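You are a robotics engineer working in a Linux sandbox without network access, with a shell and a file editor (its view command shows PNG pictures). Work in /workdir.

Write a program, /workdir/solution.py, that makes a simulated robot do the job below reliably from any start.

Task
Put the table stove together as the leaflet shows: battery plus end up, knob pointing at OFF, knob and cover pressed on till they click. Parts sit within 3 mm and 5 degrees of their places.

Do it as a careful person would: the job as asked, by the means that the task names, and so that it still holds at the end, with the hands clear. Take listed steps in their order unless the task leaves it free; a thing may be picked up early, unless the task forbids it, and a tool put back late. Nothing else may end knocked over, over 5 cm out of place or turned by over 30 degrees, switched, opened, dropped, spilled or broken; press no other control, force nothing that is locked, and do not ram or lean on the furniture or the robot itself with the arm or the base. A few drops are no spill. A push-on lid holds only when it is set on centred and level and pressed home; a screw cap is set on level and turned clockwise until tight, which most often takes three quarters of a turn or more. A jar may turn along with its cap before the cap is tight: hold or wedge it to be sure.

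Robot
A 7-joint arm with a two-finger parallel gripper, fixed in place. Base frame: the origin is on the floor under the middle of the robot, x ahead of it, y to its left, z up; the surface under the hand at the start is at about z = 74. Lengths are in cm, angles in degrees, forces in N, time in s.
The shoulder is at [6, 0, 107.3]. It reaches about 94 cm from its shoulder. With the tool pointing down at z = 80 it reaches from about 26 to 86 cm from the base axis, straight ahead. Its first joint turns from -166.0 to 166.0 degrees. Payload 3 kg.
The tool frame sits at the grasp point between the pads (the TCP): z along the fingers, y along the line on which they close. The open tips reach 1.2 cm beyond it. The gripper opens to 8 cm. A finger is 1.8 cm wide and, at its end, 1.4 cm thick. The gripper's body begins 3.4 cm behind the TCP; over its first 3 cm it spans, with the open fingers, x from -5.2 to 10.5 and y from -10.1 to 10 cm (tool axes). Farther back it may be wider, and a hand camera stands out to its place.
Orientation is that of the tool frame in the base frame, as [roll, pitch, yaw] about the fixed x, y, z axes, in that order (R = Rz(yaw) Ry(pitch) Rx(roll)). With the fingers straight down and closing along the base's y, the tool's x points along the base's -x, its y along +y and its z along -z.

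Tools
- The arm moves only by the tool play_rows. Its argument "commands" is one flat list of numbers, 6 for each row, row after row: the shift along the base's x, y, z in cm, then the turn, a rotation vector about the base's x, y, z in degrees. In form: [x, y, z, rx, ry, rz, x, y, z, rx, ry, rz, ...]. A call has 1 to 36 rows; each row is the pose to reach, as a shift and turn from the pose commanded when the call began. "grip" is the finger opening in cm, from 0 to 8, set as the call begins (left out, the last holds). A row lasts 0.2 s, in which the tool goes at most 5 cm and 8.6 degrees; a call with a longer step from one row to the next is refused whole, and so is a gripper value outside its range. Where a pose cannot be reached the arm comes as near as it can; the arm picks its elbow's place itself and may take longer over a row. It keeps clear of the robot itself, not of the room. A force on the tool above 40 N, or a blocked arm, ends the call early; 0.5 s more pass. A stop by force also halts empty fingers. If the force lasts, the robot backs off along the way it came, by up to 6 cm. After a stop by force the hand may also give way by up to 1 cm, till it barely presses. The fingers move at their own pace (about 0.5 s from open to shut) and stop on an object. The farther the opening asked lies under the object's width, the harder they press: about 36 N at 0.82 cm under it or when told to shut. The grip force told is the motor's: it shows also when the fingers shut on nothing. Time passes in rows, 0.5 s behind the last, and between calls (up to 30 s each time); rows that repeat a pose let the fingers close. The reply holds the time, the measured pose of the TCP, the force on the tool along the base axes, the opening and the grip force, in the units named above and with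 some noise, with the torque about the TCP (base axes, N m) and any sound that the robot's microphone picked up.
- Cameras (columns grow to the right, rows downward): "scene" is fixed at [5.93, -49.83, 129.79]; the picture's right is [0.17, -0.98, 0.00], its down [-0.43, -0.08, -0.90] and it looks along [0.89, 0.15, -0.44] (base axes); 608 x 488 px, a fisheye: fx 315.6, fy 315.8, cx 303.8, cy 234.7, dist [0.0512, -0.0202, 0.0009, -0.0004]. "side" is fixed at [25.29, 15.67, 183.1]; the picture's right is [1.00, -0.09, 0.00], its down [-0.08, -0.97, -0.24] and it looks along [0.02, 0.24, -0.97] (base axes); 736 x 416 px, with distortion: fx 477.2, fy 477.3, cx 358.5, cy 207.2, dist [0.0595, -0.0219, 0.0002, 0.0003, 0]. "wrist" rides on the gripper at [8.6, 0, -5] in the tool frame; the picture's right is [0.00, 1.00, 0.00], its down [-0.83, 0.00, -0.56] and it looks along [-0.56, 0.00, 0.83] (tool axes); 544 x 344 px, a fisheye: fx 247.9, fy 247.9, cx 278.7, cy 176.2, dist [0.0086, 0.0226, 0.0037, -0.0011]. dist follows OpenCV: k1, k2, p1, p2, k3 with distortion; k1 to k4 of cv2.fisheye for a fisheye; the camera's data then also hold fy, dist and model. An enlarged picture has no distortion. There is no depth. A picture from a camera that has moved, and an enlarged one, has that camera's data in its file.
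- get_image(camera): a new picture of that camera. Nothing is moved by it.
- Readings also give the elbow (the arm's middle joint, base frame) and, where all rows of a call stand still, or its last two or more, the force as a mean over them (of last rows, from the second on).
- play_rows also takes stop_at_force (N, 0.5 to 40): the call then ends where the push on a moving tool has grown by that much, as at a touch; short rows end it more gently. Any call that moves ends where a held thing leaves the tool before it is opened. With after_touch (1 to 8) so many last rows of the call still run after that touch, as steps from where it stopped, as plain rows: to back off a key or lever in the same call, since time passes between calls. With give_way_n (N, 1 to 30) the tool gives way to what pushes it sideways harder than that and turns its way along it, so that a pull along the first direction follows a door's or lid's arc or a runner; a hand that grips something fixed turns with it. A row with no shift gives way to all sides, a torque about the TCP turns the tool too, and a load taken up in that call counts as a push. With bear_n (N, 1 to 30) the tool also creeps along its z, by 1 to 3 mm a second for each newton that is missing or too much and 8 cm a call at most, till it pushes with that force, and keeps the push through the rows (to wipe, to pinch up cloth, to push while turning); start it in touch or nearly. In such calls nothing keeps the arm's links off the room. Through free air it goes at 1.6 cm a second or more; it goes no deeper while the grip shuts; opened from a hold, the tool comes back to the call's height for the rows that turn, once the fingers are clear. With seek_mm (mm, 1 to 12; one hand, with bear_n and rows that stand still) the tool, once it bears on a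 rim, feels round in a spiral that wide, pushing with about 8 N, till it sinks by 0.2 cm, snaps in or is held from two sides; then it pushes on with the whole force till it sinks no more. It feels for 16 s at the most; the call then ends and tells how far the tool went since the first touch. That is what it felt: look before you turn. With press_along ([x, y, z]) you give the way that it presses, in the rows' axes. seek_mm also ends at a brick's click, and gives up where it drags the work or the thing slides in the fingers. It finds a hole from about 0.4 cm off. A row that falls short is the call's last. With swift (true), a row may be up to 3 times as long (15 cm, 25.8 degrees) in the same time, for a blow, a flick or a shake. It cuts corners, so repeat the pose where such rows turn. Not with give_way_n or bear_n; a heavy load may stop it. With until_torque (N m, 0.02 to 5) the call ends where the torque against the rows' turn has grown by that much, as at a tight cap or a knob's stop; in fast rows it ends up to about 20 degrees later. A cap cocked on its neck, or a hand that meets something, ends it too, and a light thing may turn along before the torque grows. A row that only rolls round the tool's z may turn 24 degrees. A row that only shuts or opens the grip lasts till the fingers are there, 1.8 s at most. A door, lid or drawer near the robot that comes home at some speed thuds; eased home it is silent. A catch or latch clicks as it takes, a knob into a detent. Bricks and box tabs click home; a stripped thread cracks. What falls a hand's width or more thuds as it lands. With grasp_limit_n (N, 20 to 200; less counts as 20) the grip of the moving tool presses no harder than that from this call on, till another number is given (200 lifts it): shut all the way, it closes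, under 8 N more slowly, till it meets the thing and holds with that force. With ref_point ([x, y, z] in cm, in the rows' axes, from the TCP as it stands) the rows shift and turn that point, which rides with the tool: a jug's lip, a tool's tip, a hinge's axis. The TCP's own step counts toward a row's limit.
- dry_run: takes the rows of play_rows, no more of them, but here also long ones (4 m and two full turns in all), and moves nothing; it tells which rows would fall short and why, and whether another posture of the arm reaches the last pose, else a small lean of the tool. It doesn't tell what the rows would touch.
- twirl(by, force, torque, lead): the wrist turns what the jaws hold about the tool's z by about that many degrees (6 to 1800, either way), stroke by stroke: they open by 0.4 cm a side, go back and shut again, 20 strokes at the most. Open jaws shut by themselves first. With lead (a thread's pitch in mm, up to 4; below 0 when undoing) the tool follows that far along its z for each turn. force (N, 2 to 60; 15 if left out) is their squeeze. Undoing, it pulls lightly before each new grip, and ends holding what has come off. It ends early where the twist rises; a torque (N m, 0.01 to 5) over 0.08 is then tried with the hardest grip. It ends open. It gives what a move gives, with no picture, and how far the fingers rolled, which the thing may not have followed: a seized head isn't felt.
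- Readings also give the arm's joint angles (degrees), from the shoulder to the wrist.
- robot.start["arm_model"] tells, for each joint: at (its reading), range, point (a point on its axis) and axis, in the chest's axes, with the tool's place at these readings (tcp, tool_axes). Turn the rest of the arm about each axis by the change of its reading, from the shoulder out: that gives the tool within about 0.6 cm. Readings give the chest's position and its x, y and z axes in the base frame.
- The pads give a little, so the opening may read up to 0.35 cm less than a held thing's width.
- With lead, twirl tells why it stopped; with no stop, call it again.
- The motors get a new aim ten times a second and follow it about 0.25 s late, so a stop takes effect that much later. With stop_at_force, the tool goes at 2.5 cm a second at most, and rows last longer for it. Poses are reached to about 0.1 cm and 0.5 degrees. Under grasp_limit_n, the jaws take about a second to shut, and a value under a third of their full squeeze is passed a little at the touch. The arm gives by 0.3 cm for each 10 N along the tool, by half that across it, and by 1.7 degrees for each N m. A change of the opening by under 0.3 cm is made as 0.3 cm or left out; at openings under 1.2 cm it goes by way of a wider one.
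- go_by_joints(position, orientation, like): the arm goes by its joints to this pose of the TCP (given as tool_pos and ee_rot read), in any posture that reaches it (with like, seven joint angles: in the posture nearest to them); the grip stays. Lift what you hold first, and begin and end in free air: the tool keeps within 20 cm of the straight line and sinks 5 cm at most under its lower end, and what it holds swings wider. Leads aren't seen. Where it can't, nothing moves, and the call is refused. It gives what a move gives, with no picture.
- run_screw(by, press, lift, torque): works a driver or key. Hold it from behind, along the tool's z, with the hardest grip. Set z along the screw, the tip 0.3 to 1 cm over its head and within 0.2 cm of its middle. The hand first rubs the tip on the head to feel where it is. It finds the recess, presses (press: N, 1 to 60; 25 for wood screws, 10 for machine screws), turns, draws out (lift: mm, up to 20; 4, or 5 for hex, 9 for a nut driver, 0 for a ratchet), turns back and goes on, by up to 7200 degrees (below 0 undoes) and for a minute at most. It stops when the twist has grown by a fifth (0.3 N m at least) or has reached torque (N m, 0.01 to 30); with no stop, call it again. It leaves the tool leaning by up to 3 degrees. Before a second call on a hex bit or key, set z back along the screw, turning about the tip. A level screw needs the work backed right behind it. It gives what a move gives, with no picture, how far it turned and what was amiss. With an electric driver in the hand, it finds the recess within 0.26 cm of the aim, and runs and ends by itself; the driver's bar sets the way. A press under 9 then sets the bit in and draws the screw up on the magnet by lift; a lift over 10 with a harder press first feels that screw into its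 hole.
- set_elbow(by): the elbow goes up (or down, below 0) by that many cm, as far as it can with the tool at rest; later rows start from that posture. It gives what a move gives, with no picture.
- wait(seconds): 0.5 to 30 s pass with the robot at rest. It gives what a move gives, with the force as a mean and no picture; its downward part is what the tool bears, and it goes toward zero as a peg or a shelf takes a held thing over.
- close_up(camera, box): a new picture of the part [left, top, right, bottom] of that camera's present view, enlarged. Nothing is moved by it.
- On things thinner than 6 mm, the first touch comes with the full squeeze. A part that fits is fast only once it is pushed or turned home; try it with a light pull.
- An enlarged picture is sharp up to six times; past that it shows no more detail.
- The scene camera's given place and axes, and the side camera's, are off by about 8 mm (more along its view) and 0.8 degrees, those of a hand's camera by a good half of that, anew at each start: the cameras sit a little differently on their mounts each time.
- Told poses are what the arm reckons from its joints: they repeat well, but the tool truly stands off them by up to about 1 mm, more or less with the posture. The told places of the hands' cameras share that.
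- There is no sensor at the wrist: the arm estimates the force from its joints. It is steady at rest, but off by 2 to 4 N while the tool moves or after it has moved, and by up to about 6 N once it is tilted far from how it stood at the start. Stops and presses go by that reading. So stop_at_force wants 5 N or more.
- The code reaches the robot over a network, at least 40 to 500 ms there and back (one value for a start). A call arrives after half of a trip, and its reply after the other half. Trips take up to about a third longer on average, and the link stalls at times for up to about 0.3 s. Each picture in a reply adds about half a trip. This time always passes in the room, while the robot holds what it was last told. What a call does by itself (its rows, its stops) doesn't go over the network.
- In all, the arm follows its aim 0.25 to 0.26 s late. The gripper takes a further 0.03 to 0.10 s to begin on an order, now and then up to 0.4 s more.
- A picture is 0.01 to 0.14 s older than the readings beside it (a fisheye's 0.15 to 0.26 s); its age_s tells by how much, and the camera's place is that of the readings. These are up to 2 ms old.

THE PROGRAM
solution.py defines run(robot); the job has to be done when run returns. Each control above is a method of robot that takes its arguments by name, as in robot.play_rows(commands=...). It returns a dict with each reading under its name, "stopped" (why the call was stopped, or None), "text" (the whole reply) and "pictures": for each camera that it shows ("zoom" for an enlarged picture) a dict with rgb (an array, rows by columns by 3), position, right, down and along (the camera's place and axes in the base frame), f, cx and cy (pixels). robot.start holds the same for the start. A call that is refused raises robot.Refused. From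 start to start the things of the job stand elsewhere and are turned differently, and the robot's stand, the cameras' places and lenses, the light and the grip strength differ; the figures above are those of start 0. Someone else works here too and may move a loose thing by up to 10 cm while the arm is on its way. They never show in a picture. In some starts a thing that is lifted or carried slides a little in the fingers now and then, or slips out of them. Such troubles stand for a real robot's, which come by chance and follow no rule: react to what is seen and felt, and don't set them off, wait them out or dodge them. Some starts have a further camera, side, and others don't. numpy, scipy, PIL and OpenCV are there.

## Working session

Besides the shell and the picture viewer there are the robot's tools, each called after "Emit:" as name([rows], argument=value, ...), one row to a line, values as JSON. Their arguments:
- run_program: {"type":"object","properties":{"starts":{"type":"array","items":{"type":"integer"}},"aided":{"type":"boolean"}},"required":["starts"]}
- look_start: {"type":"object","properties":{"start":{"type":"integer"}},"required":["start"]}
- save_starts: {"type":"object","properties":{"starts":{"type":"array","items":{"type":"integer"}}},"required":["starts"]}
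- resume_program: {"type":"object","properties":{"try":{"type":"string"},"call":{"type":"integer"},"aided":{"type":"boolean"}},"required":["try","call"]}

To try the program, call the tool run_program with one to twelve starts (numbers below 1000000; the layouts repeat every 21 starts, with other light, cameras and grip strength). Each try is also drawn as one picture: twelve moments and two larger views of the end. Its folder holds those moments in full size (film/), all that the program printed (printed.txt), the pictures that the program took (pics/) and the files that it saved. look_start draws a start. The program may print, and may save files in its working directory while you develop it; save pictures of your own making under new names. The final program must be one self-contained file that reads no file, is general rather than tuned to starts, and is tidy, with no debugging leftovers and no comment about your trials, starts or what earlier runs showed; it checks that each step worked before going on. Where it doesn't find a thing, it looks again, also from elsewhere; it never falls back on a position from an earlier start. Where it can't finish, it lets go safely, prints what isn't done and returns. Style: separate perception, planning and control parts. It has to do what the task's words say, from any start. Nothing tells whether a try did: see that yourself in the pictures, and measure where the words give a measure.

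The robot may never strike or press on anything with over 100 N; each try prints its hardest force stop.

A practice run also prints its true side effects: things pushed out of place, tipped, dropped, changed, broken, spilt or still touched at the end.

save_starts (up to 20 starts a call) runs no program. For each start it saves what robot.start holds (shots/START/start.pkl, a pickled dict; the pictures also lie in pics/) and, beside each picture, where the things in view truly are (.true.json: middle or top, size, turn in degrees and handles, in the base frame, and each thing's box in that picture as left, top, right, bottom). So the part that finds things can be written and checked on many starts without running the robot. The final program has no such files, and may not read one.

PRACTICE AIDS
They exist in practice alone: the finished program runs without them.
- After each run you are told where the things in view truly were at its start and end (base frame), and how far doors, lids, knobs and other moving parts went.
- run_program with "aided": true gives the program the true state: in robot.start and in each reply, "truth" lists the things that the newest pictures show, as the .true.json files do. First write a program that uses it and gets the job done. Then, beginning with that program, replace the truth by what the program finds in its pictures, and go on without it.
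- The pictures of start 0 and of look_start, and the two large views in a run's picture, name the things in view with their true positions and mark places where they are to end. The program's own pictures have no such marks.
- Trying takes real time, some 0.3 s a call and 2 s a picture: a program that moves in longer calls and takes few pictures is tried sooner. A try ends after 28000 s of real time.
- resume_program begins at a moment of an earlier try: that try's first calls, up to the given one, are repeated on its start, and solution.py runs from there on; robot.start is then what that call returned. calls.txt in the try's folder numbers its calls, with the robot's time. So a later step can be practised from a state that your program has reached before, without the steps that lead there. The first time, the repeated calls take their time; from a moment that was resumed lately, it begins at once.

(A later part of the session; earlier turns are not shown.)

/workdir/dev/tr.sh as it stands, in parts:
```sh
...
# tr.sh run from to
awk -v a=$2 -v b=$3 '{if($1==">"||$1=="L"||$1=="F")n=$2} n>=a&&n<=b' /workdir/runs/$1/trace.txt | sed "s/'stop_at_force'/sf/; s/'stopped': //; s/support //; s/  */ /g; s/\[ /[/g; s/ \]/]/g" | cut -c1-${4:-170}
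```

Emit:
run_program(starts=[76,77,78,80,81,82,83], aided=true)

```text
start 76: the program ran to its end; ended at 1251 s after 570 calls; force stops 0; side effects: none; picture: runs/047_start76/film.png
truly, at the start (base frame, cm): table stove middle [41.6, 48.6, 77.5], turned -45.0 degrees; igniter middle [55.0, 27.8, 76.2], turned -98.0 degrees; flame probe middle [70.4, 39.9, 77.4], turned -119.0 degrees; burner head middle [13.7, 57.1, 76.3], turned 63.0 degrees; flame ring middle [4.5, 73.0, 74.7], turned -56.0 degrees; centre cap middle [78.0, 16.1, 75.2], turned 45.0 degrees; drip pan middle [29.8, 71.9, 75.0], turned -47.0 degrees; support fin middle [61.8, 40.9, 78.7], turned 55.0 degrees; support fin middle [65.9, 38.0, 78.7], turned 55.0 degrees; support fin middle [70.0, 35.1, 78.7], turned 55.0 degrees; support fin middle [74.0, 32.2, 78.7], turned 55.0 degrees; battery middle [10.9, 67.4, 77.1], turned 120.0 degrees; battery cover middle [59.5, 16.4, 75.4], turned 17.0 degrees; stove knob middle [52.3, 24.0, 75.4], turned 125.0 degrees
truly, at the end (base frame, cm): table stove middle [41.6, 48.7, 77.5], turned -45.0 degrees; igniter middle [39.3, 53.8, 81.6], turned -128.0 degrees; flame probe middle [41.8, 51.2, 81.8], turned 151.0 degrees; burner head middle [38.2, 50.2, 81.7], turned 18.0 degrees; flame ring middle [38.2, 50.2, 83.4], turned -160.0 degrees; centre cap middle [38.2, 50.2, 84.0], turned 86.0 degrees; drip pan middle [38.3, 50.2, 80.0], turned -74.0 degrees; support fin middle [45.7, 50.2, 82.7], turned 0.0 degrees; support fin middle [38.2, 57.7, 82.7], turned 90.0 degrees; support fin middle [30.7, 50.2, 82.7], turned -180.0 degrees; support fin middle [38.2, 42.7, 82.7], turned -90.0 degrees; battery middle [52.7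, 44.0, 78.3], turned 105.0 degrees; battery cover middle [52.7, 43.9, 80.5], turned 77.0 degrees; stove knob middle [44.5, 35.7, 80.6], turned -45.0 degrees
The stove is put together.
VERDICT ok
real 1684s cpu 151s

start 77: the program ran to its end; ended at 1456 s after 742 calls; force stops 0; side effects: none; picture: runs/047_start77/film.png
truly, at the start (base frame, cm): table stove middle [43.9, 41.7, 77.5], turned -43.0 degrees; igniter middle [68.7, 13.6, 77.2], turned 72.0 degrees; flame probe middle [56.5, 11.8, 76.4], turned 96.0 degrees; burner head middle [13.3, 80.2, 76.3], turned 123.0 degrees; flame ring middle [11.1, 59.3, 74.7], turned 142.0 degrees; centre cap middle [68.4, 36.7, 75.2], turned -30.0 degrees; drip pan middle [27.7, 69.5, 75.0], turned -155.0 degrees; support fin middle [64.2, 26.9, 78.7], turned 49.0 degrees; support fin middle [68.0, 23.6, 78.7], turned 49.0 degrees; support fin middle [71.8, 20.4, 78.7], turned 49.0 degrees; support fin middle [75.6, 17.1, 78.7], turned 49.0 degrees; battery middle [18.7, 46.8, 77.1], turned -14.0 degrees; battery cover middle [62.6, 6.8, 75.4], turned -77.0 degrees; stove knob middle [48.9, 13.8, 75.4], turned -144.0 degrees; parts stand middle [68.1, 20.0, 75.2], turned -41.0 degrees
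truly, at the end (base frame, cm): table stove middle [43.9, 41.7, 77.5], turned -43.0 degrees; igniter middle [41.4, 46.7, 81.6], turned 88.0 degrees; flame probe middle [44.0, 44.3, 81.8], turned 68.0 degrees; burner head middle [40.4, 43.1, 81.7], turned 80.0 degrees; flame ring middle [40.4, 43.1, 83.4], turned 114.0 degrees; centre cap middle [40.5, 43.1, 84.0], turned 1.0 degrees; drip pan middle [40.5, 43.1, 80.0], turned 162.0 degrees; support fin middle [48.0, 43.4, 82.7], turned 1.0 degrees; support fin middle [40.2, 50.6, 82.7], turned 91.0 degrees; support fin middle [33.0, 42.9, 82.7], turned -177.0 degrees; support fin middle [40.7, 35.6, 82.7], turned -88.0 degrees; battery middle [55.2, 37.3, 78.3], turned -28.0 degrees; battery cover middle [55.2, 37.3, 80.5], turned -15.0 degrees; stove knob middle [47.2, 28.8, 80.6], turned -43.0 degrees
The stove is put together.
VERDICT ok
real 1915s cpu 264s

start 78: the program ran to its end; ended at 2516 s after 898 calls; force stops 0; side effects: cell cover on the floor; picture: runs/047_start78/film.png
truly, at the start (base frame, cm): table stove middle [38.3, 38.3, 77.5], turned -45.0 degrees; igniter middle [57.1, 3.9, 76.2], turned -34.0 degrees; flame probe middle [58.4, 8.4, 76.4], turned 32.0 degrees; burner head middle [16.3, 74.3, 76.3], turned 164.0 degrees; flame ring middle [4.0, 59.9, 74.7], turned -106.0 degrees; centre cap middle [71.0, 9.0, 75.2], turned 55.0 degrees; drip pan middle [23.8, 59.4, 75.0], turned -51.0 degrees; support fin middle [59.3, 29.6, 78.7], turned 40.0 degrees; support fin middle [62.5, 25.7, 78.7], turned 40.0 degrees; support fin middle [65.7, 21.9, 78.7], turned 40.0 degrees; support fin middle [68.9, 18.0, 78.7], turned 40.0 degrees; battery middle [13.1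, 42.8, 77.1], turned 149.0 degrees; battery cover middle [49.6, 12.0, 75.4], turned -132.0 degrees; stove knob middle [42.2, 14.7, 75.4], turned -14.0 degrees; leaflet middle [67.4, 51.0, 87.3], turned -55.0 degrees
truly, at the end (base frame, cm): 
Not finished: the battery cover is nowhere to be seen. Not fitted: support fin, battery, battery cover, knob.
VERDICT ['support fin 10.70 2', 'support fin 10.74 0', 'battery 37.38 0', 'battery cover 96.08 86', 'knob 11.89 32']
real 2890s cpu 682s

start 80: the program ran to its end; ended at 1088 s after 577 calls; force stops 0; side effects: none; picture: runs/047_start80/film.png
truly, at the start (base frame, cm): table stove middle [38.0, 38.0, 77.5], turned -45.0 degrees; igniter middle [56.7, 10.5, 76.2], turned 59.0 degrees; flame probe middle [68.6, 29.1, 76.4], turned 85.0 degrees; burner head middle [9.7, 47.5, 76.3], turned 108.0 degrees; flame ring middle [1.8, 69.2, 74.7], turned -33.0 degrees; centre cap middle [48.4, 17.1, 75.2], turned -137.0 degrees; drip pan middle [22.5, 57.1, 75.0], turned 137.0 degrees; support fin middle [58.1, 27.7, 78.7], turned 45.0 degrees; support fin middle [61.7, 24.2, 78.7], turned 45.0 degrees; support fin middle [65.2, 20.6, 78.7], turned 45.0 degrees; support fin middle [68.7, 17.1, 78.7], turned 45.0 degrees; battery middle [35.4, 66.7, 77.1], turned 42.0 degrees; battery cover middle [57.1, 1.5, 75.4], turned -85.0 degrees; stove knob middle [41.8, 15.1, 75.4], turned -142.0 degrees; parts stand middle [61.5, 20.5, 75.2], turned -45.0 degrees
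truly, at the end (base frame, cm): table stove middle [38.0, 38.0, 77.5], turned -45.0 degrees; igniter middle [35.8, 43.2, 81.6], turned 104.0 degrees; flame probe middle [38.3, 40.7, 81.8], turned 39.0 degrees; burner head middle [34.7, 39.6, 81.7], turned 33.0 degrees; flame ring middle [34.7, 39.6, 83.4], turned -78.0 degrees; centre cap middle [34.7, 39.6, 84.0], turned -153.0 degrees; drip pan middle [34.7, 39.6, 80.0], turned 90.0 degrees; support fin middle [42.2, 39.6, 82.7], turned 0.0 degrees; support fin middle [34.6, 47.1, 82.7], turned 90.0 degrees; support fin middle [27.2, 39.6, 82.7], turned -180.0 degrees; support fin middle [34.6, 32.0, 82.7], turned -90.0 degrees; battery middle [49.2, 33.3, 78.3], turned 57.0 degrees; battery cover middle [49.1, 33.3, 80.5], turned -11.0 degrees; stove knob middle [40.9, 25.1, 80.6], turned -45.0 degrees
The stove is put together.
VERDICT ok
real 1567s cpu 138s

start 81: the simulator could not run this start; take another

start 82: the program ran to its end; ended at 1110 s after 602 calls; force stops 0; side effects: none; picture: runs/047_start82/film.png
truly, at the start (base frame, cm): table stove middle [43.7, 43.9, 77.5], turned -32.0 degrees; igniter middle [77.3, 38.0, 76.2], turned 92.0 degrees; flame probe middle [83.4, 18.2, 76.4], turned 11.0 degrees; burner head middle [8.9, 75.7, 76.3], turned -121.0 degrees; flame ring middle [10.7, 61.1, 74.7], turned 127.0 degrees; centre cap middle [73.5, 39.5, 75.2], turned -138.0 degrees; drip pan middle [27.7, 68.5, 75.0], turned -33.0 degrees; support fin middle [65.2, 34.8, 78.7], turned 45.0 degrees; support fin middle [68.7, 31.3, 78.7], turned 45.0 degrees; support fin middle [72.3, 27.7, 78.7], turned 45.0 degrees; support fin middle [75.8, 24.2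, 78.7], turned 45.0 degrees; battery middle [25.3, 86.6, 77.1], turned -77.0 degrees; battery cover middle [63.9, 15.1, 75.4], turned 64.0 degrees; stove knob middle [53.4, 22.6, 75.4], turned -144.0 degrees; parts stand middle [68.6, 27.6, 75.2], turned -45.0 degrees
truly, at the end (base frame, cm): table stove middle [43.7, 43.9, 77.5], turned -32.0 degrees; igniter middle [40.3, 48.5, 81.6], turned -45.0 degrees; flame probe middle [43.4, 46.5, 81.8], turned -78.0 degrees; burner head middle [40.1, 44.7, 81.7], turned -154.0 degrees; flame ring middle [40.1, 44.7, 83.4], turned 95.0 degrees; centre cap middle [40.2, 44.8, 84.0], turned 84.0 degrees; drip pan middle [40.0, 44.7, 80.0], turned -78.0 degrees; support fin middle [47.4, 46.3, 82.7], turned 13.0 degrees; support fin middle [38.5, 52.1, 82.7], turned 102.0 degrees; support fin middle [32.8, 43.1, 82.7], turned -167.0 degrees; support fin middle [41.7, 37.4, 82.7], turned -78.0 degrees; battery middle [55.6, 41.7, 78.3], turned 41.0 degrees; battery cover middle [55.6, 41.7, 80.5], turned 136.0 degrees; stove knob middle [49.4, 31.9, 80.6], turned -33.0 degrees
The stove is put together.
VERDICT ok
real 1621s cpu 119s

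start 83: the program ran to its end; ended at 1012 s after 521 calls; force stops 0; side effects: none; picture: runs/047_start83/film.png
truly, at the start (base frame, cm): table stove middle [29.9, 40.8, 77.5], turned -132.0 degrees; igniter middle [27.4, 17.1, 76.2], turned 5.0 degrees; flame probe middle [39.2, 10.7, 76.4], turned -136.0 degrees; burner head middle [5.7, 55.1, 76.3], turned -18.0 degrees; flame ring middle [-4.9, 79.5, 74.7], turned 77.0 degrees; centre cap middle [44.0, 12.6, 75.2], turned -33.0 degrees; drip pan middle [14.2, 66.3, 75.0], turned 44.0 degrees; support fin middle [44.8, 30.6, 78.7], turned 45.0 degrees; support fin middle [48.4, 27.1, 78.7], turned 45.0 degrees; support fin middle [51.9, 23.6, 78.7], turned 45.0 degrees; support fin middle [55.4, 20.0, 78.7], turned 45.0 degrees; battery middle [9.3, 47.4, 77.1], turned 61.0 degrees; battery cover middle [50.9, 3.5, 75.4], turned -102.0 degrees; stove knob middle [38.4, 17.3, 75.4], turned -137.0 degrees
truly, at the end (base frame, cm): table stove middle [29.9, 40.8, 77.5], turned -132.0 degrees; igniter middle [34.9, 43.4, 81.6], turned 128.0 degrees; flame probe middle [32.5, 40.7, 81.8], turned 17.0 degrees; burner head middle [31.3, 44.3, 81.7], turned 30.0 degrees; flame ring middle [31.2, 44.3, 83.4], turned 65.0 degrees; centre cap middle [31.3, 44.3, 84.0], turned 0.0 degrees; drip pan middle [31.2, 44.3, 80.0], turned 93.0 degrees; support fin middle [31.7, 36.8, 82.7], turned -87.0 degrees; support fin middle [38.7, 44.7, 82.7], turned 3.0 degrees; support fin middle [30.8, 51.8, 82.7], turned 94.0 degrees; support fin middle [23.7, 43.9, 82.7], turned -177.0 degrees; battery middle [25.8, 29.5, 78.3], turned 20.0 degrees; battery cover middle [25.8, 29.4, 80.5], turned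 -68.0 degrees; stove knob middle [17.1, 37.1, 80.6], turned -132.0 degrees; parts stand middle [48.2, 23.4, 75.2], turned -45.0 degrees
The stove is put together.
VERDICT ok
real 1395s cpu 106s
```

```bash
cd /workdir/dev; ./sm.sh 047 | cut -c1-1500; grep -n "Trying\|  G " ../runs/047_start78/trace.txt | cut -c1-150 | head -60
```

```text
== 047_start76: F44 0.47 0°; F50 0.70 0°; F56 0.18 90° !(13.7,0°); F64 0.46 0°; F73 0.59 0°; 
 VERDICT ok;
== 047_start77: 156 drip pan SLIP; F165 0.87 0°; F171 0.84 0°; G169 pan w0.3 p10; 178 drip pan gone; F189 0.87 0°; F198 0.85 0°; G194 pan w0.3 p10; G234 ring w5.8 p-0; 323 fin SLIP; F341 0.74 3°; F347 0.71 0°; G345 fin w6.6 p-0; 349 parts stand gone; G359 fin w6.6 p-20; 364 fin gone; G371 fin w6.6 p20; G423 fin w6.6 p0; *; G437 fin w6.6 p-0; G490 fin w6.6 p2; G535 fin w6.6 p-0; 550 fingers missed fin; F563 0.65 11°; F571 0.60 13°; G569 fin w6.6 p-6; G618 battery w3.3 p-0; 
 VERDICT ok;
== 047_start78: 267 fin SLIP; G274 fin w6.6 p0; 291 fin shifted; G331 fin w6.6 p-0; 345 fingers missed fin; 356 parts stand gone; G370 fin w6.6 p-6; G420 fin w6.6 p0; 435 fingers missed fin; F448 0.83 11°; F454 0.74 22° !(1.6,11°); G452 fin w6.6 p-11; 457 fin gone; *; F484 0.77 10°; F490 0.62 10°; F496 0.66 0°; F504 0.75 0°; G502 fin w6.6 p0; G546 fin w6.6 p13; 563 arm stuck (held thing ; F582 0.55 90° !(5.3,5°); F590 0.55 90° !(5.3,5°); F602 0.54 90° !(5.3,5°); G600 fin w6.6 p15; 609 arm stuck (force on t; F618 0.64 87° !(5.2,5°); F625 0.56 90° !(5.3,5°); G623 fin w2.4 p20; 632 arm stuck (force on t; F643 0.61 86° !(5.2,5°); F651 0.51 90° !(5.3,5°); F658 0.56 90° !(5.3,5°); G656 fin w6.6 p20; 666 arm stuck (force on t; F675 0.52 81° !(5.1,5°); F682 0.56 90° !(5.3,5°); G680 fin w2.4 p20; 689 arm stuck (force on t; F698 0.54 90° !(5.3,5°); F706 0.57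 91° !(5.2,5°); G704 fin w1.05 p5; 708 battery cover gone; F721 0.21 94° !(89.4,86°); F727 0.06 90° !(89.5,86°); F734 0.14 45° !(93.1,86°); F744 0.15 175° !(99.5,86°); F753 0.14 87° !(88.8,86°); F761 0.08 169° !(93.6,86°); F767 0.13 88° !(1 ...  F867 0.04 64° !(133.7,86°); F-; F880 0.10 161° !(114.1,86°); F886 0.07 96° !(139.2,86°); F893 0.17 99° !(137.8,86°); 
 Not finished: the battery cover is nowhere to be seen. Not fitted: support fin, battery, battery cover, knob.; 
 VERDICT ['support fin 10.70 2', 'support fin 10.74 0', 'battery 37.38 0', 'battery cover 96.08 86', 'knob 11.89 32'];
== 047_start80: F48 0.47 0°; F55 0.66 0°; 129 head gone; F143 0.69 0°; F157 0.70 0°; G149 head w5.4 p-10; G196 pan w0.3 p10; 
 VERDICT ok;
== 047_start81: 356 arm stuck (held thing ; F365 0.80 61°; F374 0.82 60°; 386 fin had to be drawn into open; F396 0.92 90°; F403 0.92 90°; 414 fin had to be drawn into open; F423 0.93 90°; F429 0.94 90°; G427 fin w1.05 p-15; 444 fingers missed fin; F455 0.91 90°; F464 0.94 90°; G462 fin w1.05 p15; 478 fin SLIP; F487 0.32 0° !(4.0,0°); F496 0.13 95° !(2.3,0°); F503 0.16 153° !(6.8,90°); F509 0.16 90° !(4.6,90°); F515 0.14 175° !(2.5,0°); F523 0.26 0°; F529 0.27 0°; F539 0.23 0°; F546 0.19 66° !(6.2,90°); F552 0.16 91° !(6.9,90°); F565 0.31 0° !(0.4,0°); F575 0.31 0°; F581 0.25 0°; F588 0.40 86° !(7.8,90°); F594 0.25 95° !(6.9,90°); F602 0.07 80° !(18.5,0°); F610 0.22 40° !(7.3,0°); F617 0.17 3° !(1.4,0°); F624 0.31 0° !(0.5,0°); F632 0.27 16° !(20.7,90°); F640 0.16 137° !(20.8,90°); F646 0.20 90° !(18.5,90°); F657 0.46 90° !(19.3,0°); F666 0.10 88° !(19.3,0°); F672 0.17 92° !(15.5,90°); F679 0.16 90° !(15.0,90°); F686 0.08 6° !(18.4,0°); F697 0.12 0° !(18.9,0°); F705 0.18 144° !(15.4,0°); F711 0.11 103° !(17.1,0°); F719 0.12 42° !(9.9,90°); F727 0.20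 180° !(20.0,0°); F736 0.19 4° !(0. ... 87 0.12 84° !(5.5,90°); F2395 0.26 0°; F2403 0.23 0°; F2413 0.23 0°; F2420 0.16 178° !(4.9,0°); F2428 0.18 90° !(8.2,90°); F2434 0.12 90° !(8.2,90°); F2441 0.23 0° !(19.9,0°); F2449 0.10 180° !(21.3,0°); F2457 0.26 0°; F2466 0.26 0° !(0.6,0°); F2473 0.21 142° !(9.7,90°); F2479 0.13 121° !(9.8,90°); F2486 0.20 41° !(7.3,0°); F2495 0.19 4° !(1.4,0°);
== 047_start82: 91 probe SLIP; F100 0.63 0°; F107 0.77 0°; G105 probe w1.2 p0; G149 head w5.4 p-0; 
 VERDICT ok;
== 047_start83: 
 VERDICT ok;
11:  G igniter cost 0.0 w 1.2 open 3.0 roll -26 pitch 0 (0.4s)
38:  G flame probe cost 0.0 w 1.2 open 3.0 roll -21 pitch 0 (0.4s)
63:  G burner head cost 0.0 w 5.4 open 7.2 roll -23 pitch 0 (0.4s)
88:  G drip pan cost 0.4 w 0.3 open 2.1 roll -26 pitch 10 (2.2s)
113:  G flame ring cost 0.0 w 5.8 open 7.6 roll -13 pitch -0 (0.2s)
139:  G centre cap cost 0.0 w 2.4 open 4.2 roll -67 pitch -0 (0.3s)
182:  G support fin cost 0.0 w 6.6 open 8.0 roll -101 pitch 0 (0.5s)
190:Trying again: the support fin slipped out of the fingers.
198:  G support fin cost 0.0 w 6.6 open 8.0 roll -105 pitch 0 (0.5s)
213:Trying again: the support fin has shifted in the fingers.
243:  G support fin cost 0.0 w 6.6 open 8.0 roll 71 pitch -0 (0.4s)
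252:Trying again: the fingers missed the support fin.
262:Trying again: the parts stand is not where it was.
272:  G support fin cost 0.0 w 6.6 open 8.0 roll 55 pitch -6 (0.5s)
306:  G support fin cost 0.0 w 6.6 open 8.0 roll 52 pitch 0 (0.4s)
316:Trying again: the fingers missed the support fin.
336:  G support fin cost 0.4 w 6.6 open 8.0 roll -187 pitch -11 (22.8s)
341:Trying again: the support fin is not where it was.
348:Trying again: the support fin is not where it was.
380:  G support fin cost 0.0 w 6.6 open 8.0 roll -11 pitch 0 (0.4s)
413:  G support fin cost 0.4 w 6.6 open 8.0 roll -9 pitch 13 (0.4s)
425:Trying again: the arm did not get through (stopped in row 3: the held thing left the tool; the commanded pose is now the measured one).
455:  G support fin cost 4.1 w 6.6 open 8.0 roll 6 pitch 15 (25.0s)
460:Trying again: the arm did not get through (stopped in row 17: the force on the tool changed by as much as was asked; the commanded pose now lies o
474:  G support fin cost 2.7 w 2.4 open 4.2 roll 8 pitch 20 (22.5s)
479:Trying again: the arm did not get through (stopped in row 17: the force on the tool changed by as much as was asked; the commanded pose now lies o
499:  G support fin cost 4.2 w 6.6 open 8.0 roll 6 pitch 20 (27.4s)
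505:Trying again: the arm did not get through (stopped in row 18: the force on the tool changed by as much as was asked; the commanded pose now lies o
519:  G support fin cost 2.7 w 2.4 open 4.2 roll 8 pitch 20 (23.3s)
524:Trying again: the arm did not get through (stopped in row 17: the force on the tool changed by as much as was asked; the commanded pose now lies o
539:  G support fin cost 4.8 w 1.05 open 2.9 roll -86 pitch 5 (21.8s)
543:Trying again: the battery cover is not where it was.
```

View /workdir/runs/047_start78/film.png

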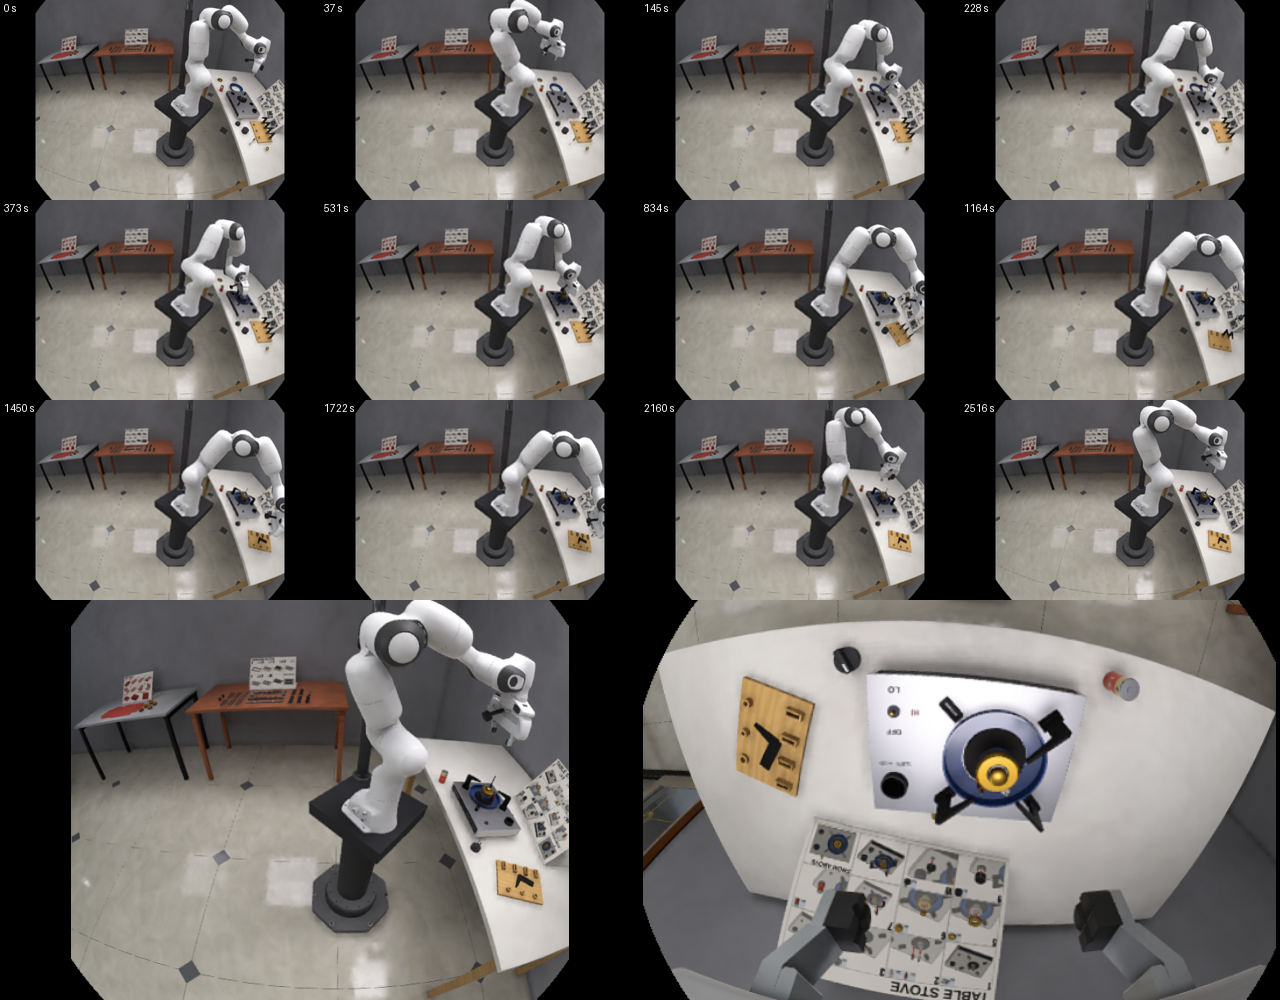

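```bash
cd /workdir/dev; sed -n 182,345p ../runs/047_start78/trace.txt | cut -c1-210 | sed "s/'stop_at_force'/sf/"
```

```text
  G support fin cost 0.0 w 6.6 open 8.0 roll -101 pitch 0 (0.5s)
 > 257 t=588 n=16  [59.38 29.48 89.73] F [0.2 0.2 0. ] w 7.99 0.0 
 > 258 t=590 n=4 {'grip': 8.0} [59.37 29.48 89.73] F [0.2 0.3 0. ] w 7.99 0.1 
  L 262 look_at support fin 0.92 [ 0.05  0.01 -0.07] [ 0.1 -0.1  0.1] err [ 0.05 -0.14  0.07] yaw 40.0 tilt 0 0.1
 > 263 t=600 n=20 {sf: 8} [59.4  29.45 81.76] F [0.7 1.  1.4] w 7.99 0.1 
  L 265 look_at support fin 0.94 [-0. -0. -0.] [ 0.  -0.  -0.1] err [ 0.05 -0.14  0.08] yaw 40.0 tilt 0 0.1
 > 266 t=604 n=4 {'grip': 0} [59.41 29.45 81.76] F [0.8 1.  1.4] w 6.55 36.2 
 > 267 t=606 n=7  [59.54 29.53 83.88] F [-0.5  0.2  2.2] w 0.0 28.0 {'stopped': 'row 6: the held thing left the tool; the commanded pose is now the measured one'}
Trying again: the support fin slipped out of the fingers.
 > 268 t=609 n=7  [59.52 29.5  87.83] F [-0.4  0.7  1.4] w 0.0 27.9 
 > 269 t=611 n=5  [59.52 29.5  87.83] F [-0.3  0.7  1.3] w 0.0 27.8 
 > 270 t=613 n=4 {'grip': 8} [59.52 29.5  87.83] F [-0.4  0.6  1.2] w 7.99 0.1 
 > 271 t=618 n=22  [59.11 29.97 92.73] F [-0.2  0.9  0.8] w 7.99 0.0 
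 > 274 t=626 n=18  [59.71 31.3  92.73] F [0.7 0.1 0.1] w 7.99 0.0  J [ 54  26 -29 108  28  55  61]
  L 276 fit_base parts stand 0.60 [ 0.96 -0.38  0.19] [ 0.6 -0.  -3.4] err [-0.03 -0.1  -0.01] yaw -47.0 tilt 0 0.0
  L 276 on_seats support fin 0.93 [-0.08  0.04 -0.08] [-0.3 -1.2 -0.3] err [ 0.06 -0.1  -0.07] yaw 43.0 tilt 10 10.0
  G support fin cost 0.0 w 6.6 open 8.0 roll -105 pitch 0 (0.5s)
 > 277 t=634 n=22  [58.26 28.96 89.39] F [0.  1.1 0. ] w 7.99 0.0 
 > 278 t=638 n=13  [57.5  27.85 89.37] F [ 0.6  0.2 -0.1] w 7.99 0.1 
 > 279 t=640 n=4 {'grip': 8.0} [57.5  27.85 89.37] F [ 0.6  0.  -0.1] w 7.99 0.0 
  L 283 look_at support fin 0.93 [ 0.03 -0.05 -0.1 ] [-0.1  0.  -0. ] err [ 0.13 -0.09  0.03] yaw 43.0 tilt 10 9.9
 > 284 t=649 n=20 {sf: 8} [57.58 27.83 81.52] F [0.  0.4 1.8] w 7.99 0.0 
  L 286 look_at support fin 0.94 [-0.02  0.04 -0.03] [ 0.  0. -0.] err [ 0.09 -0.11  0.06] yaw 43.0 tilt 10 10.0
 > 287 t=653 n=4 {'grip': 0} [57.59 27.84 81.52] F [-0.4  0.   4.1] w 6.77 36.3 
 > 288 t=656 n=7  [57.55 27.79 83.22] F [ 0.2  0.7 -0.1] w 6.77 36.1 
  L 290 look_in_hand support fin -0.01 [-0.  0. -0.] [-0. -0. -0.] err [-0.29 -0.38  0.11] yaw 43.0 tilt 10 0.4
  L 290 look_in_hand support fin 0.66 [ 0.63 -0.94 -0.33] [ 7.9  8.5 -4.9] err [ 0.24 -0.31  0.1 ] yaw 43.0 tilt 10 11.3
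 > 291 t=671 n=16 {sf: 10} [42.48 39.55 89.44] F [ 1.   0.6 -0.5] w 6.77 35.4 
  L 294 fit_base stove 0.80 [ 0.01 -0.02  0.02] [ 0. -0. -0.] err [ 0.06 -0.07  0.05] yaw -45.0 tilt 0 0.1
  L 296 look_in_hand support fin 0.65 [ 0. -0.  0.] [-0.   0.   0.1] err [ 0.11 -0.39 -0.04] yaw -6.0 tilt 8 0.3
  L 296 look_in_hand support fin 0.74 [-0.61 -0.09 -0.07] [ 1.  -7.7  2. ] err [ 0.18 -0.15  0.03] yaw -6.0 tilt 8 7.5
Trying again: the support fin has shifted in the fingers.
 > 297 t=679 n=7  [42.98 39.54 93.36] F [-0.7  0.8 -0.2] w 6.77 35.7 
  L 299 look_in_hand support fin 0.76 [0. 0. 0.] [ 0.  -0.   0.1] err [ 0.18 -0.16  0.06] yaw -6.0 tilt 8 7.6
  L 299 look_in_hand support fin 0.76 [-0.  0.  0.] [ 0.  -0.1  0.2] err [ 0.18 -0.15  0.06] yaw -6.0 tilt 8 7.6
 > 300 t=685 n=7 {sf: 10} [42.48 39.63 89.29] F [-0.1  0.6  0.3] w 6.77 34.9 
  L 303 fit_base stove 0.80 [ 0.    0.04 -0.  ] [-0.  -0.   0.1] err [ 0.01 -0.08  0.06] yaw -45.0 tilt 0 0.1
  L 305 look_in_hand support fin 0.79 [0. 0. 0.] [-0.  -0.   0.1] err [ 0.1  -0.15  0.08] yaw -3.0 tilt 2 0.5
  L 305 look_in_hand support fin 0.79 [-0. -0.  0.] [ 0.1 -0.1  0.3] err [ 0.1  -0.14  0.07] yaw -3.0 tilt 2 0.6
 > 306 t=693 n=7 {sf: 8} [42.44 39.67 87.74] F [-1.   0.6 -0.1] w 6.77 35.8 
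  L 309 fit_base stove 0.76 [0.01 0.01 0.01] [-0.  0. -0.] err [ 0.   -0.09  0.05] yaw -45.0 tilt 0 0.1
  L 311 look_in_hand support fin 0.75 [0.01 0.01 0.  ] [-0.1  0.   0. ] err [ 0.07 -0.11  0.12] yaw -3.0 tilt 2 0.5
  L 311 look_in_hand support fin 0.75 [0.38 0.05 0.07] [-0.5  5.  -0.6] err [ 0.03 -0.23  0.06] yaw -3.0 tilt 2 4.7
 > 312 t=700 n=5 {sf: 8} [42.44 39.67 87.72] F [-0.9  0.6 -0.2] w 6.77 36.0 
 > 313 t=703 n=21 {sf: 7} [42.45 39.73 86.98] F [ 0.   0.8 -0.2] w 6.77 35.5 {'stopped': 'row 10: FORCE; LINE'}
 > 314 t=707 n=16 {sf: 10} [42.64 39.71 86.2 ] F [4.7 1.8 0.4] w 6.62 35.5 {'stopped': 'row 12: FORCE; LINE'}
 > 315 t=709 n=10 {sf: 13} [42.66 39.72 86.2 ] F [3.  1.9 1.3] w 6.62 35.2 {'stopped': 'row 7: FORCE; LINE'}
 > 316 t=712 n=10 {sf: 16} [42.64 39.72 86.19] F [2.5 0.6 1.2] w 6.62 35.9 {'stopped': 'row 8: FORCE; LINE'}
 > 317 t=715 n=10 {sf: 21} [42.64 39.8  86.16] F [2.  0.6 2.6] w 6.62 36.2 {'stopped': 'row 10: FORCE; LINE'}
 > 318 t=718 n=10 {sf: 26} [42.6  39.88 86.14] F [-2.1 -1.1 25.5] w 6.62 35.6 
 > 319 t=719 n=4  [42.62 39.82 86.12] F [ 3.  -0.1  9.9] w 6.62 36.0 
 > 320 t=722 n=4 {'grip': 7.77} [42.61 39.82 86.11] F [-0.1  0.8  0.1] w 7.73 0.2 
 > 321 t=725 n=11  [43.64 39.61 93.66] F [-0.7  1.4  0.1] w 7.73 0.1 
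 > 322 t=729 n=11  [42.67 39.05 96.94] F [-0.3  1.   1.5] w 7.73 0.1 
 > 325 t=736 n=18  [44.04 38.69 96.93] F [ 0.7 -0.4  0.6] w 7.73 0.1 
  L 327 fit_base stove 0.67 [-0.03  0.04  0.02] [-0.  0.  0.] err [ 0.09 -0.04  0.03] yaw -45.0 tilt 0 0.1
  L 327 on_seats support fin 0.83 [-0.04 -0.01 -0.03] [ 0.2 -0.5  0.2] err [ 0.06 -0.09  0.07] yaw -1.0 tilt 0 0.5
 > 328 t=742 n=12  [ 43.14  36.86 101.08] F [-1.1  1.3  1.3] w 7.73 0.0 
 > 331 t=750 n=22  [ 40.73  40.68 101.05] F [-0.6  0.6  1.3] w 7.73 0.1 
  L 333 fit_base stove 0.78 [-0.02 -0.02  0.01] [-0.  -0.   0.1] err [ 0.11 -0.03  0.01] yaw -45.0 tilt 0 0.1
  L 333 look_over support fin 0.84 [ 0.04  0.02 -0.06] [-0.1  0.2 -0.1] err [ 0.07 -0.11  0.12] yaw -1.0 tilt 0 0.3
  G support fin cost 0.0 w 6.6 open 8.0 roll 71 pitch -0 (0.4s)
 > 334 t=758 n=18  [61.65 24.86 89.8 ] F [-0.5  0.9  0.9] w 7.73 0.0 
 > 335 t=760 n=4 {'grip': 8.0} [61.64 24.86 89.8 ] F [-0.2  0.3  0.8] w 7.99 0.1 
  L 339 look_at support fin 0.44 [-0.07 -0.74 -0.13] [-0.   0.   6.8] err [-0.22 -0.09  0.32] yaw 43.0 tilt 10 0.0
 > 340 t=769 n=21 {sf: 8} [60.93 24.49 81.93] F [0.6 0.6 1.1] w 7.99 0.1 
  L 342 look_at support fin 0.40 [ 0.06  0.2  -0.04] [-0.   0.1  7. ] err [-0.24  0.29  0.36] yaw 43.0 tilt 10 0.0
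 > 343 t=773 n=4 {sf: 8} [60.96 24.88 81.93] F [0.6 0.5 0.8] w 7.99 0.0 
 > 344 t=776 n=4 {'grip': 0} [60.94 24.86 81.93] F [0.3 1.3 0. ] w 0.0 26.2 
 > 345 t=778 n=4 {'grip': 8.0} [60.94 24.86 81.93] F [0.3 1.2 0.1] w 7.99 0.0 
Trying again: the fingers missed the support fin.
 > 346 t=780 n=7  [60.94 24.85 85.98] F [0.6 1.4 0.7] w 7.99 0.0 
 > 347 t=785 n=20  [61.38 25.41 92.87] F [-1.4  0.5  1.8] w 7.99 0.1 
 > 350 t=793 n=21  [62.92 24.64 92.81] F [-0.3 -0.2  1.2] w 7.99 0.0 
  L 352 fit_base parts stand 0.03 [0.12 0.09 0.02] [ 0. -0. -0.] err [ 0.92  2.63 -0.02] yaw -33.0 tilt 0 0.0
  L 352 on_seats support fin 0.12 [0.01 0.   0.01] [-0.  -0.1 -0.1] err [1.1  3.48 1.52] yaw 56.0 tilt 12 15.7
 > 353 t=800 n=18  [60.02 22.17 95.53] F [-0.4 -0.6  1.4] w 7.99 0.1 
 > 356 t=808 n=22  [61.16 29.19 95.47] F [0.2 0.5 0. ] w 7.99 0.0 
  L 358 fit_base stove 0.76 [0.08 0.06 0.  ] [ 0.1 -0.  -0.5] err [ 0.02 -0.01  0.02] yaw -45.0 tilt 0 0.1
  L 358 fit_base parts stand 0.06 [ 1.34 -0.34  0.23] [ 0.4  0.  -2.4] err [ 0.32  1.41 -0.01] yaw -33.0 tilt 0 0.0
Trying again: the parts stand is not where it was.
 > 359 t=812 n=4  [61.15 29.19 95.46] F [0.  0.5 0. ] w 7.99 0.0 
 > 360 t=817 n=17  [ 52.09  22.28 106.81] F [-0.4  0.1  1.9] w 7.99 0.1 
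 > 363 t=824 n=19  [ 59.94  31.78 106.85] F [-0.5  0.   0.9] w 7.99 0.0 
  L 365 find_base parts stand 0.73 [ 0.   -0.   -0.01] [-0.  0. -0.] err [ 0.   -0.12  0.01] yaw -33.0 tilt 0 0.0
 > 366 t=834 n=22  [59.21 23.37 92.9 ] F [ 0.4 -0.3  0.3] w 7.99 0.1 
 > 367 t=836 n=4  [59.19 22.92 92.86] F [-0.9  0.9  0.9] w 7.99 0.1 
 > 370 t=843 n=21  [60.68 22.08 92.89] F [-1.   0.6  1.9] w 7.99 0.0 
  L 378 fit_base parts stand 0.56 [-0.07 -0.03 -0.03] [-0.  -0.   0.2] err [ 0.08 -0.12  0.03] yaw -33.0 tilt 0 0.0
  L 378 on_seats support fin 0.91 [-0.01  0.02 -0.02] [-0.2 -0.2 -0.1] err [ 0.08 -0.09  0.03] yaw 56.0 tilt 12 11.3
  G support fin cost 0.0 w 6.6 open 8.0 roll 55 pitch -6 (0.5s)
 > 379 t=858 n=22  [59.99 21.1  89.59] F [-0.6  1.2 -0.1] w 7.99 0.1 
 > 380 t=860 n=8  [59.81 20.89 89.58] F [0.  1.2 1.1] w 7.99 0.0 
 > 381 t=862 n=4 {'grip': 8.0} [59.81 20.88 89.58] F [0.  1.1 1. ] w 7.99 0.0 
  L 385 look_at support fin 0.88 [ 0.03  0.01 -0.03] [-0.  -0.   0.1] err [ 0.06 -0.06  0.07] yaw 56.0 tilt 12 11.3
 > 386 t=872 n=20 {sf: 8} [59.74 20.93 81.6 ] F [-0.5  0.3  0.6] w 7.99 0.0 
  L 388 look_at support fin 0.85 [-0.04  0.01  0.01] [-0.  -0.   0.1] err [ 0.08 -0.07  0.05] yaw 56.0 tilt 12 11.3
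 > 389 t=876 n=4 {'grip': 0} [59.75 20.93 81.61] F [-0.3 -0.2  0.6] w 6.74 36.7 
 > 390 t=878 n=7  [59.71 20.91 83.42] F [-1.   0.2 -1.3] w 6.74 35.8 
  L 392 look_in_hand support fin 0.07 [-0.01  0.   -0.  ] [-0. -0.  0.] err [-0.14 -0.42  0.02] yaw 56.0 tilt 12 6.1
  L 392 look_in_hand support fin 0.58 [ 0.43  0.88 -0.32] [-7.4  6.   3.4] err [-0.08  0.03  0.04] yaw 56.0 tilt 12 14.2
 > 393 t=900 n=22 {sf: 10} [34.73 47.31 89.39] F [ 0.2 -0.2 -0.2] w 6.74 36.0 
 > 394 t=902 n=1 {sf: 10} [34.74 47.31 89.38] F [ 0.2 -0.1 -0.4] w 6.74 35.8 
  L 397 fit_base stove 0.79 [-0.07 -0.09 -0.03] [0.1 0.  0.2] err [ 0.09 -0.11  0.08] yaw -45.0 tilt 0 0.1
  L 399 look_in_hand support fin 0.65 [-0.01 -0.   -0.  ] [ 0. -0.  0.] err [-0.12 -0.1   0.04] yaw 94.0 tilt 5 0.3
  L 399 look_in_hand support fin 0.75 [-0.41  0.07 -0.06] [-0.7 -5.  -1.2] err [ 0.05 -0.05  0.08] yaw 94.0 tilt 5 4.5
 > 400 t=910 n=8 {sf: 8} [34.88 47.34 87.94] F [-0.4 -0.3  0.2] w 6.74 36.0 
  L 403 fit_base stove 0.76 [0.02 0.03 0.  ] [-0.  0. -0.] err [ 0.06 -0.07  0.07] yaw -45.0 tilt 0 0.1
  L 405 look_in_hand support fin 0.76 [ 0.01 -0.01  0.  ] [ 0.  0. -0.] err [0.05 0.02 0.03] yaw 92.0 tilt 1 0.3
  L 405 look_in_hand support fin 0.73 [ 0.45 -0.09  0.06] [0.8 5.2 1.1] err [-0.13 -0.02 -0.  ] yaw 92.0 tilt 1 5.0
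 > 406 t=917 n=5 {sf: 8} [34.88 47.34 87.94] F [-0.3 -0.3  0.1] w 6.74 35.8 
 > 407 t=922 n=22 {sf: 7} [34.94 47.33 85.88] F [-0.4  1.2  1.2] w 6.74 35.6 {'stopped': 'row 21: FORCE; LINE'}
 > 408 t=924 n=2  [34.94 47.33 85.88] F [-0.6  1.4  0.6] w 6.74 36.1 
 > 409 t=926 n=4 {'grip': 7.74} [34.88 47.41 85.88] F [-1.3  0.8  0.3] w 7.75 0.0 
 > 410 t=929 n=11  [34.83 48.5  93.78] F [-0.3  1.5  0.5] w 7.75 0.1 
 > 411 t=933 n=14  [34.14 47.65 96.83] F [-0.9  0.2  1.1] w 7.75 0.1 
 > 414 t=940 n=18  [34.   49.13 96.85] F [-0.5  1.1  0.2] w 7.75 0.1 
  L 416 fit_base stove 0.74 [ 0.02 -0.02  0.03] [-0.  0. -0.] err [ 0.07 -0.11  0.04] yaw -45.0 tilt 0 0.1
  L 416 on_seats support fin 0.84 [-0.04 -0.   -0.02] [ 0.  -0.4 -0.1] err [ 0.05 -0.08  0.05] yaw 91.0 tilt 0 0.3
 > 417 t=948 n=19  [ 37.15  41.77 101.05] F [-1.   0.4 -0.3] w 7.75 0.1 
 > 420 t=955 n=22  [ 41.7   42.44 101.07] F [-0.7  0.5  0.5] w 7.75 0.0 
  L 422 fit_base stove 0.82 [-0.07  0.03 -0.04] [-0.  -0.   0.1] err [ 0.08 -0.03  0.06] yaw -45.0 tilt 0 0.1
  L 422 look_over support fin 0.71 [-0.03 -0.    0.15] [-0.4  0.3  0.1] err [ 0.08 -0.09  0.03] yaw -1.0 tilt 0 0.3
  L 422 look_over support fin 0.86 [ 0.02 -0.   -0.03] [-0.1 -0.2 -0. ] err [ 0.08 -0.02  0.1 ] yaw 91.0 tilt 0 0.5
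  G support fin cost 0.0 w 6.6 open 8.0 roll 52 pitch 0 (0.4s)
 > 423 t=964 n=22  [57.99 25.6  89.73] F [-1.2  1.1 -0.3] w 7.75 0.1 
 > 424 t=967 n=10  [63.92 19.38 89.74] F [-0.5  1.2  0.4] w 7.75 0.1  J [ 44  26 -26 113  16  44  41]
 > 425 t=969 n=4 {'grip': 8.0} [63.92 19.37 89.74] F [-0.2  1.2  0.2] w 7.75 0.0  J [ 44  26 -26 113  16  44  41]
  L 429 look_at support fin 0.55 [ 0.09 -0.56 -0.08] [-0.1  0.1  6.4] err [-0.11 -0.    0.31] yaw 57.0 tilt 10 0.1
 > 430 t=978 n=21 {sf: 8} [63.36 19.06 81.85] F [-0.7  0.1  0.5] w 7.75 0.1 
  L 432 look_at support fin 0.43 [-0.51 -0.16  0.15] [-0.1  0.  11.8] err [-0.13 -0.13  0.15] yaw 57.0 tilt 10 0.1
 > 433 t=983 n=5 {sf: 8} [63.33 18.92 81.72] F [-1.4  0.   0.6] w 7.75 0.1 
 > 434 t=985 n=4 {'grip': 0} [63.35 18.91 81.68] F [ 0.3 -0.7 -0.3] w 0.5 36.0 {'heard': 'thud, thud, thud, thud'}
 > 435 t=987 n=4 {'grip': 8.0} [63.33 18.96 81.66] F [0.1 0.8 0. ] w 7.99 0.2 
Trying again: the fingers missed the support fin.
 > 436 t=990 n=7  [63.36 18.98 85.66] F [-1.1  0.   0.6] w 7.99 0.0  J [ 44  30 -27 115  21  40  56]
 > 437 t=995 n=20  [63.52 19.84 92.74] F [-0.4 -0.3 -0.2] w 7.99 0.0 
 > 440 t=1002 n=18  [63.88 21.31 92.77] F [-0.5 -0.8 -0.2] w 7.99 0.1 
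  L 442 fit_base parts stand -0.00 [ 0.12 -0.06  0.03] [ 0.  -0.  -0.2] err [-3.37  5.86  0.02] yaw 24.0 tilt 0 0.0
  L 442 on_seats support fin 0.13 [-0.    0.03 -0.01] [-0.4  0.3  0.7] err [-2.28  5.07 -1.87] yaw 117.0 tilt 5 15.0
 > 443 t=1009 n=15  [59.91 19.52 95.23] F [-0.6  0.7  0.4] w 7.99 0.0 
 > 446 t=1017 n=22  [66.49 16.68 95.27] F [-0.3 -0.2  0.6] w 7.99 0.0 
  L 448 fit_base parts stand 0.01 [0.01 0.02 0.  ] [-0.   0.   0.1] err [-3.34  5.99  0.03] yaw 24.0 tilt 0 0.0
  L 448 check_knocks support fin 0.17 [ 0.02 -0.   -0.12] [ 10.6  -8.8 -16. ] err [-1.48 -0.94  0.26] yaw 114.0 tilt 11 11.6
  L 448 on_seats support fin 0.14 [-0.01  0.    0.  ] [ 0.1  0.1 -0.1] err [-10.23   9.01  -1.03] yaw 117.0 tilt 5 9.1
  L 448 on_seats support fin 0.12 [-0.01  0.    0.  ] [ 0.2 -0.1 -0.2] err [-6.44  7.3   1.81] yaw 117.0 tilt 5 11.7
  L 448 on_seats support fin 0.20 [ 0.02 -0.01 -0.03] [-0.2  0.1  0. ] err [-2.33  3.58 -2.17] yaw 117.0 tilt 5 14.1
  L 448 on_seats support fin 0.06 [-0. -0.  0.] [-0.   0.1  0. ] err [-4.48 10.71 -0.38] yaw 117.0 tilt 5 16.1
  L 448 on_seats support fin 0.17 [-0.    0.02 -0.  ] [-0.1  0.  -0.4] err [-3.61  4.53 -1.02] yaw 114.0 tilt 11 14.1
  F 448 support fin 14s 0.83 [69.6 17.4 78.5] 11; 0.68 [65.  15.9 78.7] 1; 0.66 [65.  15.9 78.7] 0; 0.65 [65.  15.9 78.7] 1; {'name': 'support fin', 'centre': [69.5, 17.5, 78.5], 'size': [6.6, 0.5, 7.4], 'yaw':
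 > 449 t=1039 n=15  [68.32 17.41 92.73] F [-0.7  0.1  0.3] w 7.99 0.1 
 > 452 t=1045 n=18  [68.19 18.86 92.74] F [-0.2  1.5  0.2] w 7.99 0.1 
  L 454 fit_base parts stand 0.01 [ 0.1  -0.03  0.02] [ 0.  -0.  -0.2] err [-3.34  5.88  0.03] yaw 24.0 tilt 0 0.0
  F 454 support fin 8s 0.74 [71.  17.7 77.9] 22; 0.73 [71.1 17.6 77.8] 22; 0.65 [69.5 17.4 78.6] 10; 0.65 [69.5 17.4 78.6] 10; {'name': 'support fin', 'centre': [69.5, 17.5, 78.5], 'size': [6.6, 0.5, 7.4], 'yaw
  G support fin cost 0.4 w 6.6 open 8.0 roll -187 pitch -11 (22.8s)
 > 455 t=1083 n=22  [69.42 17.37 88.78] F [-1.3  1.8  0.6] w 7.99 0.0 
 > 456 t=1088 n=21  [70.35 16.07 88.77] F [ 0.   0.1 -1.3] w 7.99 0.1  J [ -11   32   25  110   -8   31 -185]
 > 457 t=1090 n=4 {'grip': 8.0} [70.35 16.07 88.77] F [ 0.   0.2 -1.3] w 7.99 0.1  J [ -11   32   25  110   -8   31 -185]
  L 461 look_at support fin 0.25 [-0.47  0.33 -0.32] [ 1.6 -0.9 -7.8] err [ 1.02 -0.62 -0.43] yaw 114.0 tilt 11 22.3
Trying again: the support fin is not where it was.
 > 462 t=1096 n=7  [70.52 15.68 92.71] F [-2.  -0.2 -0.6] w 7.99 0.1  J [ -13   28   27  109   -6   35 -186]
 > 463 t=1102 n=22  [68.89 15.79 92.69] F [-0.7  0.2  0.3] w 7.99 0.1 
 > 464 t=1106 n=14  [68.05 15.94 95.03] F [0.1 0.4 0.9] w 7.99 0.0 
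 > 469 t=1115 n=22  [74.27 12.51 95.04] F [-0.8  1.3  0.1] w 7.99 0.0 
```

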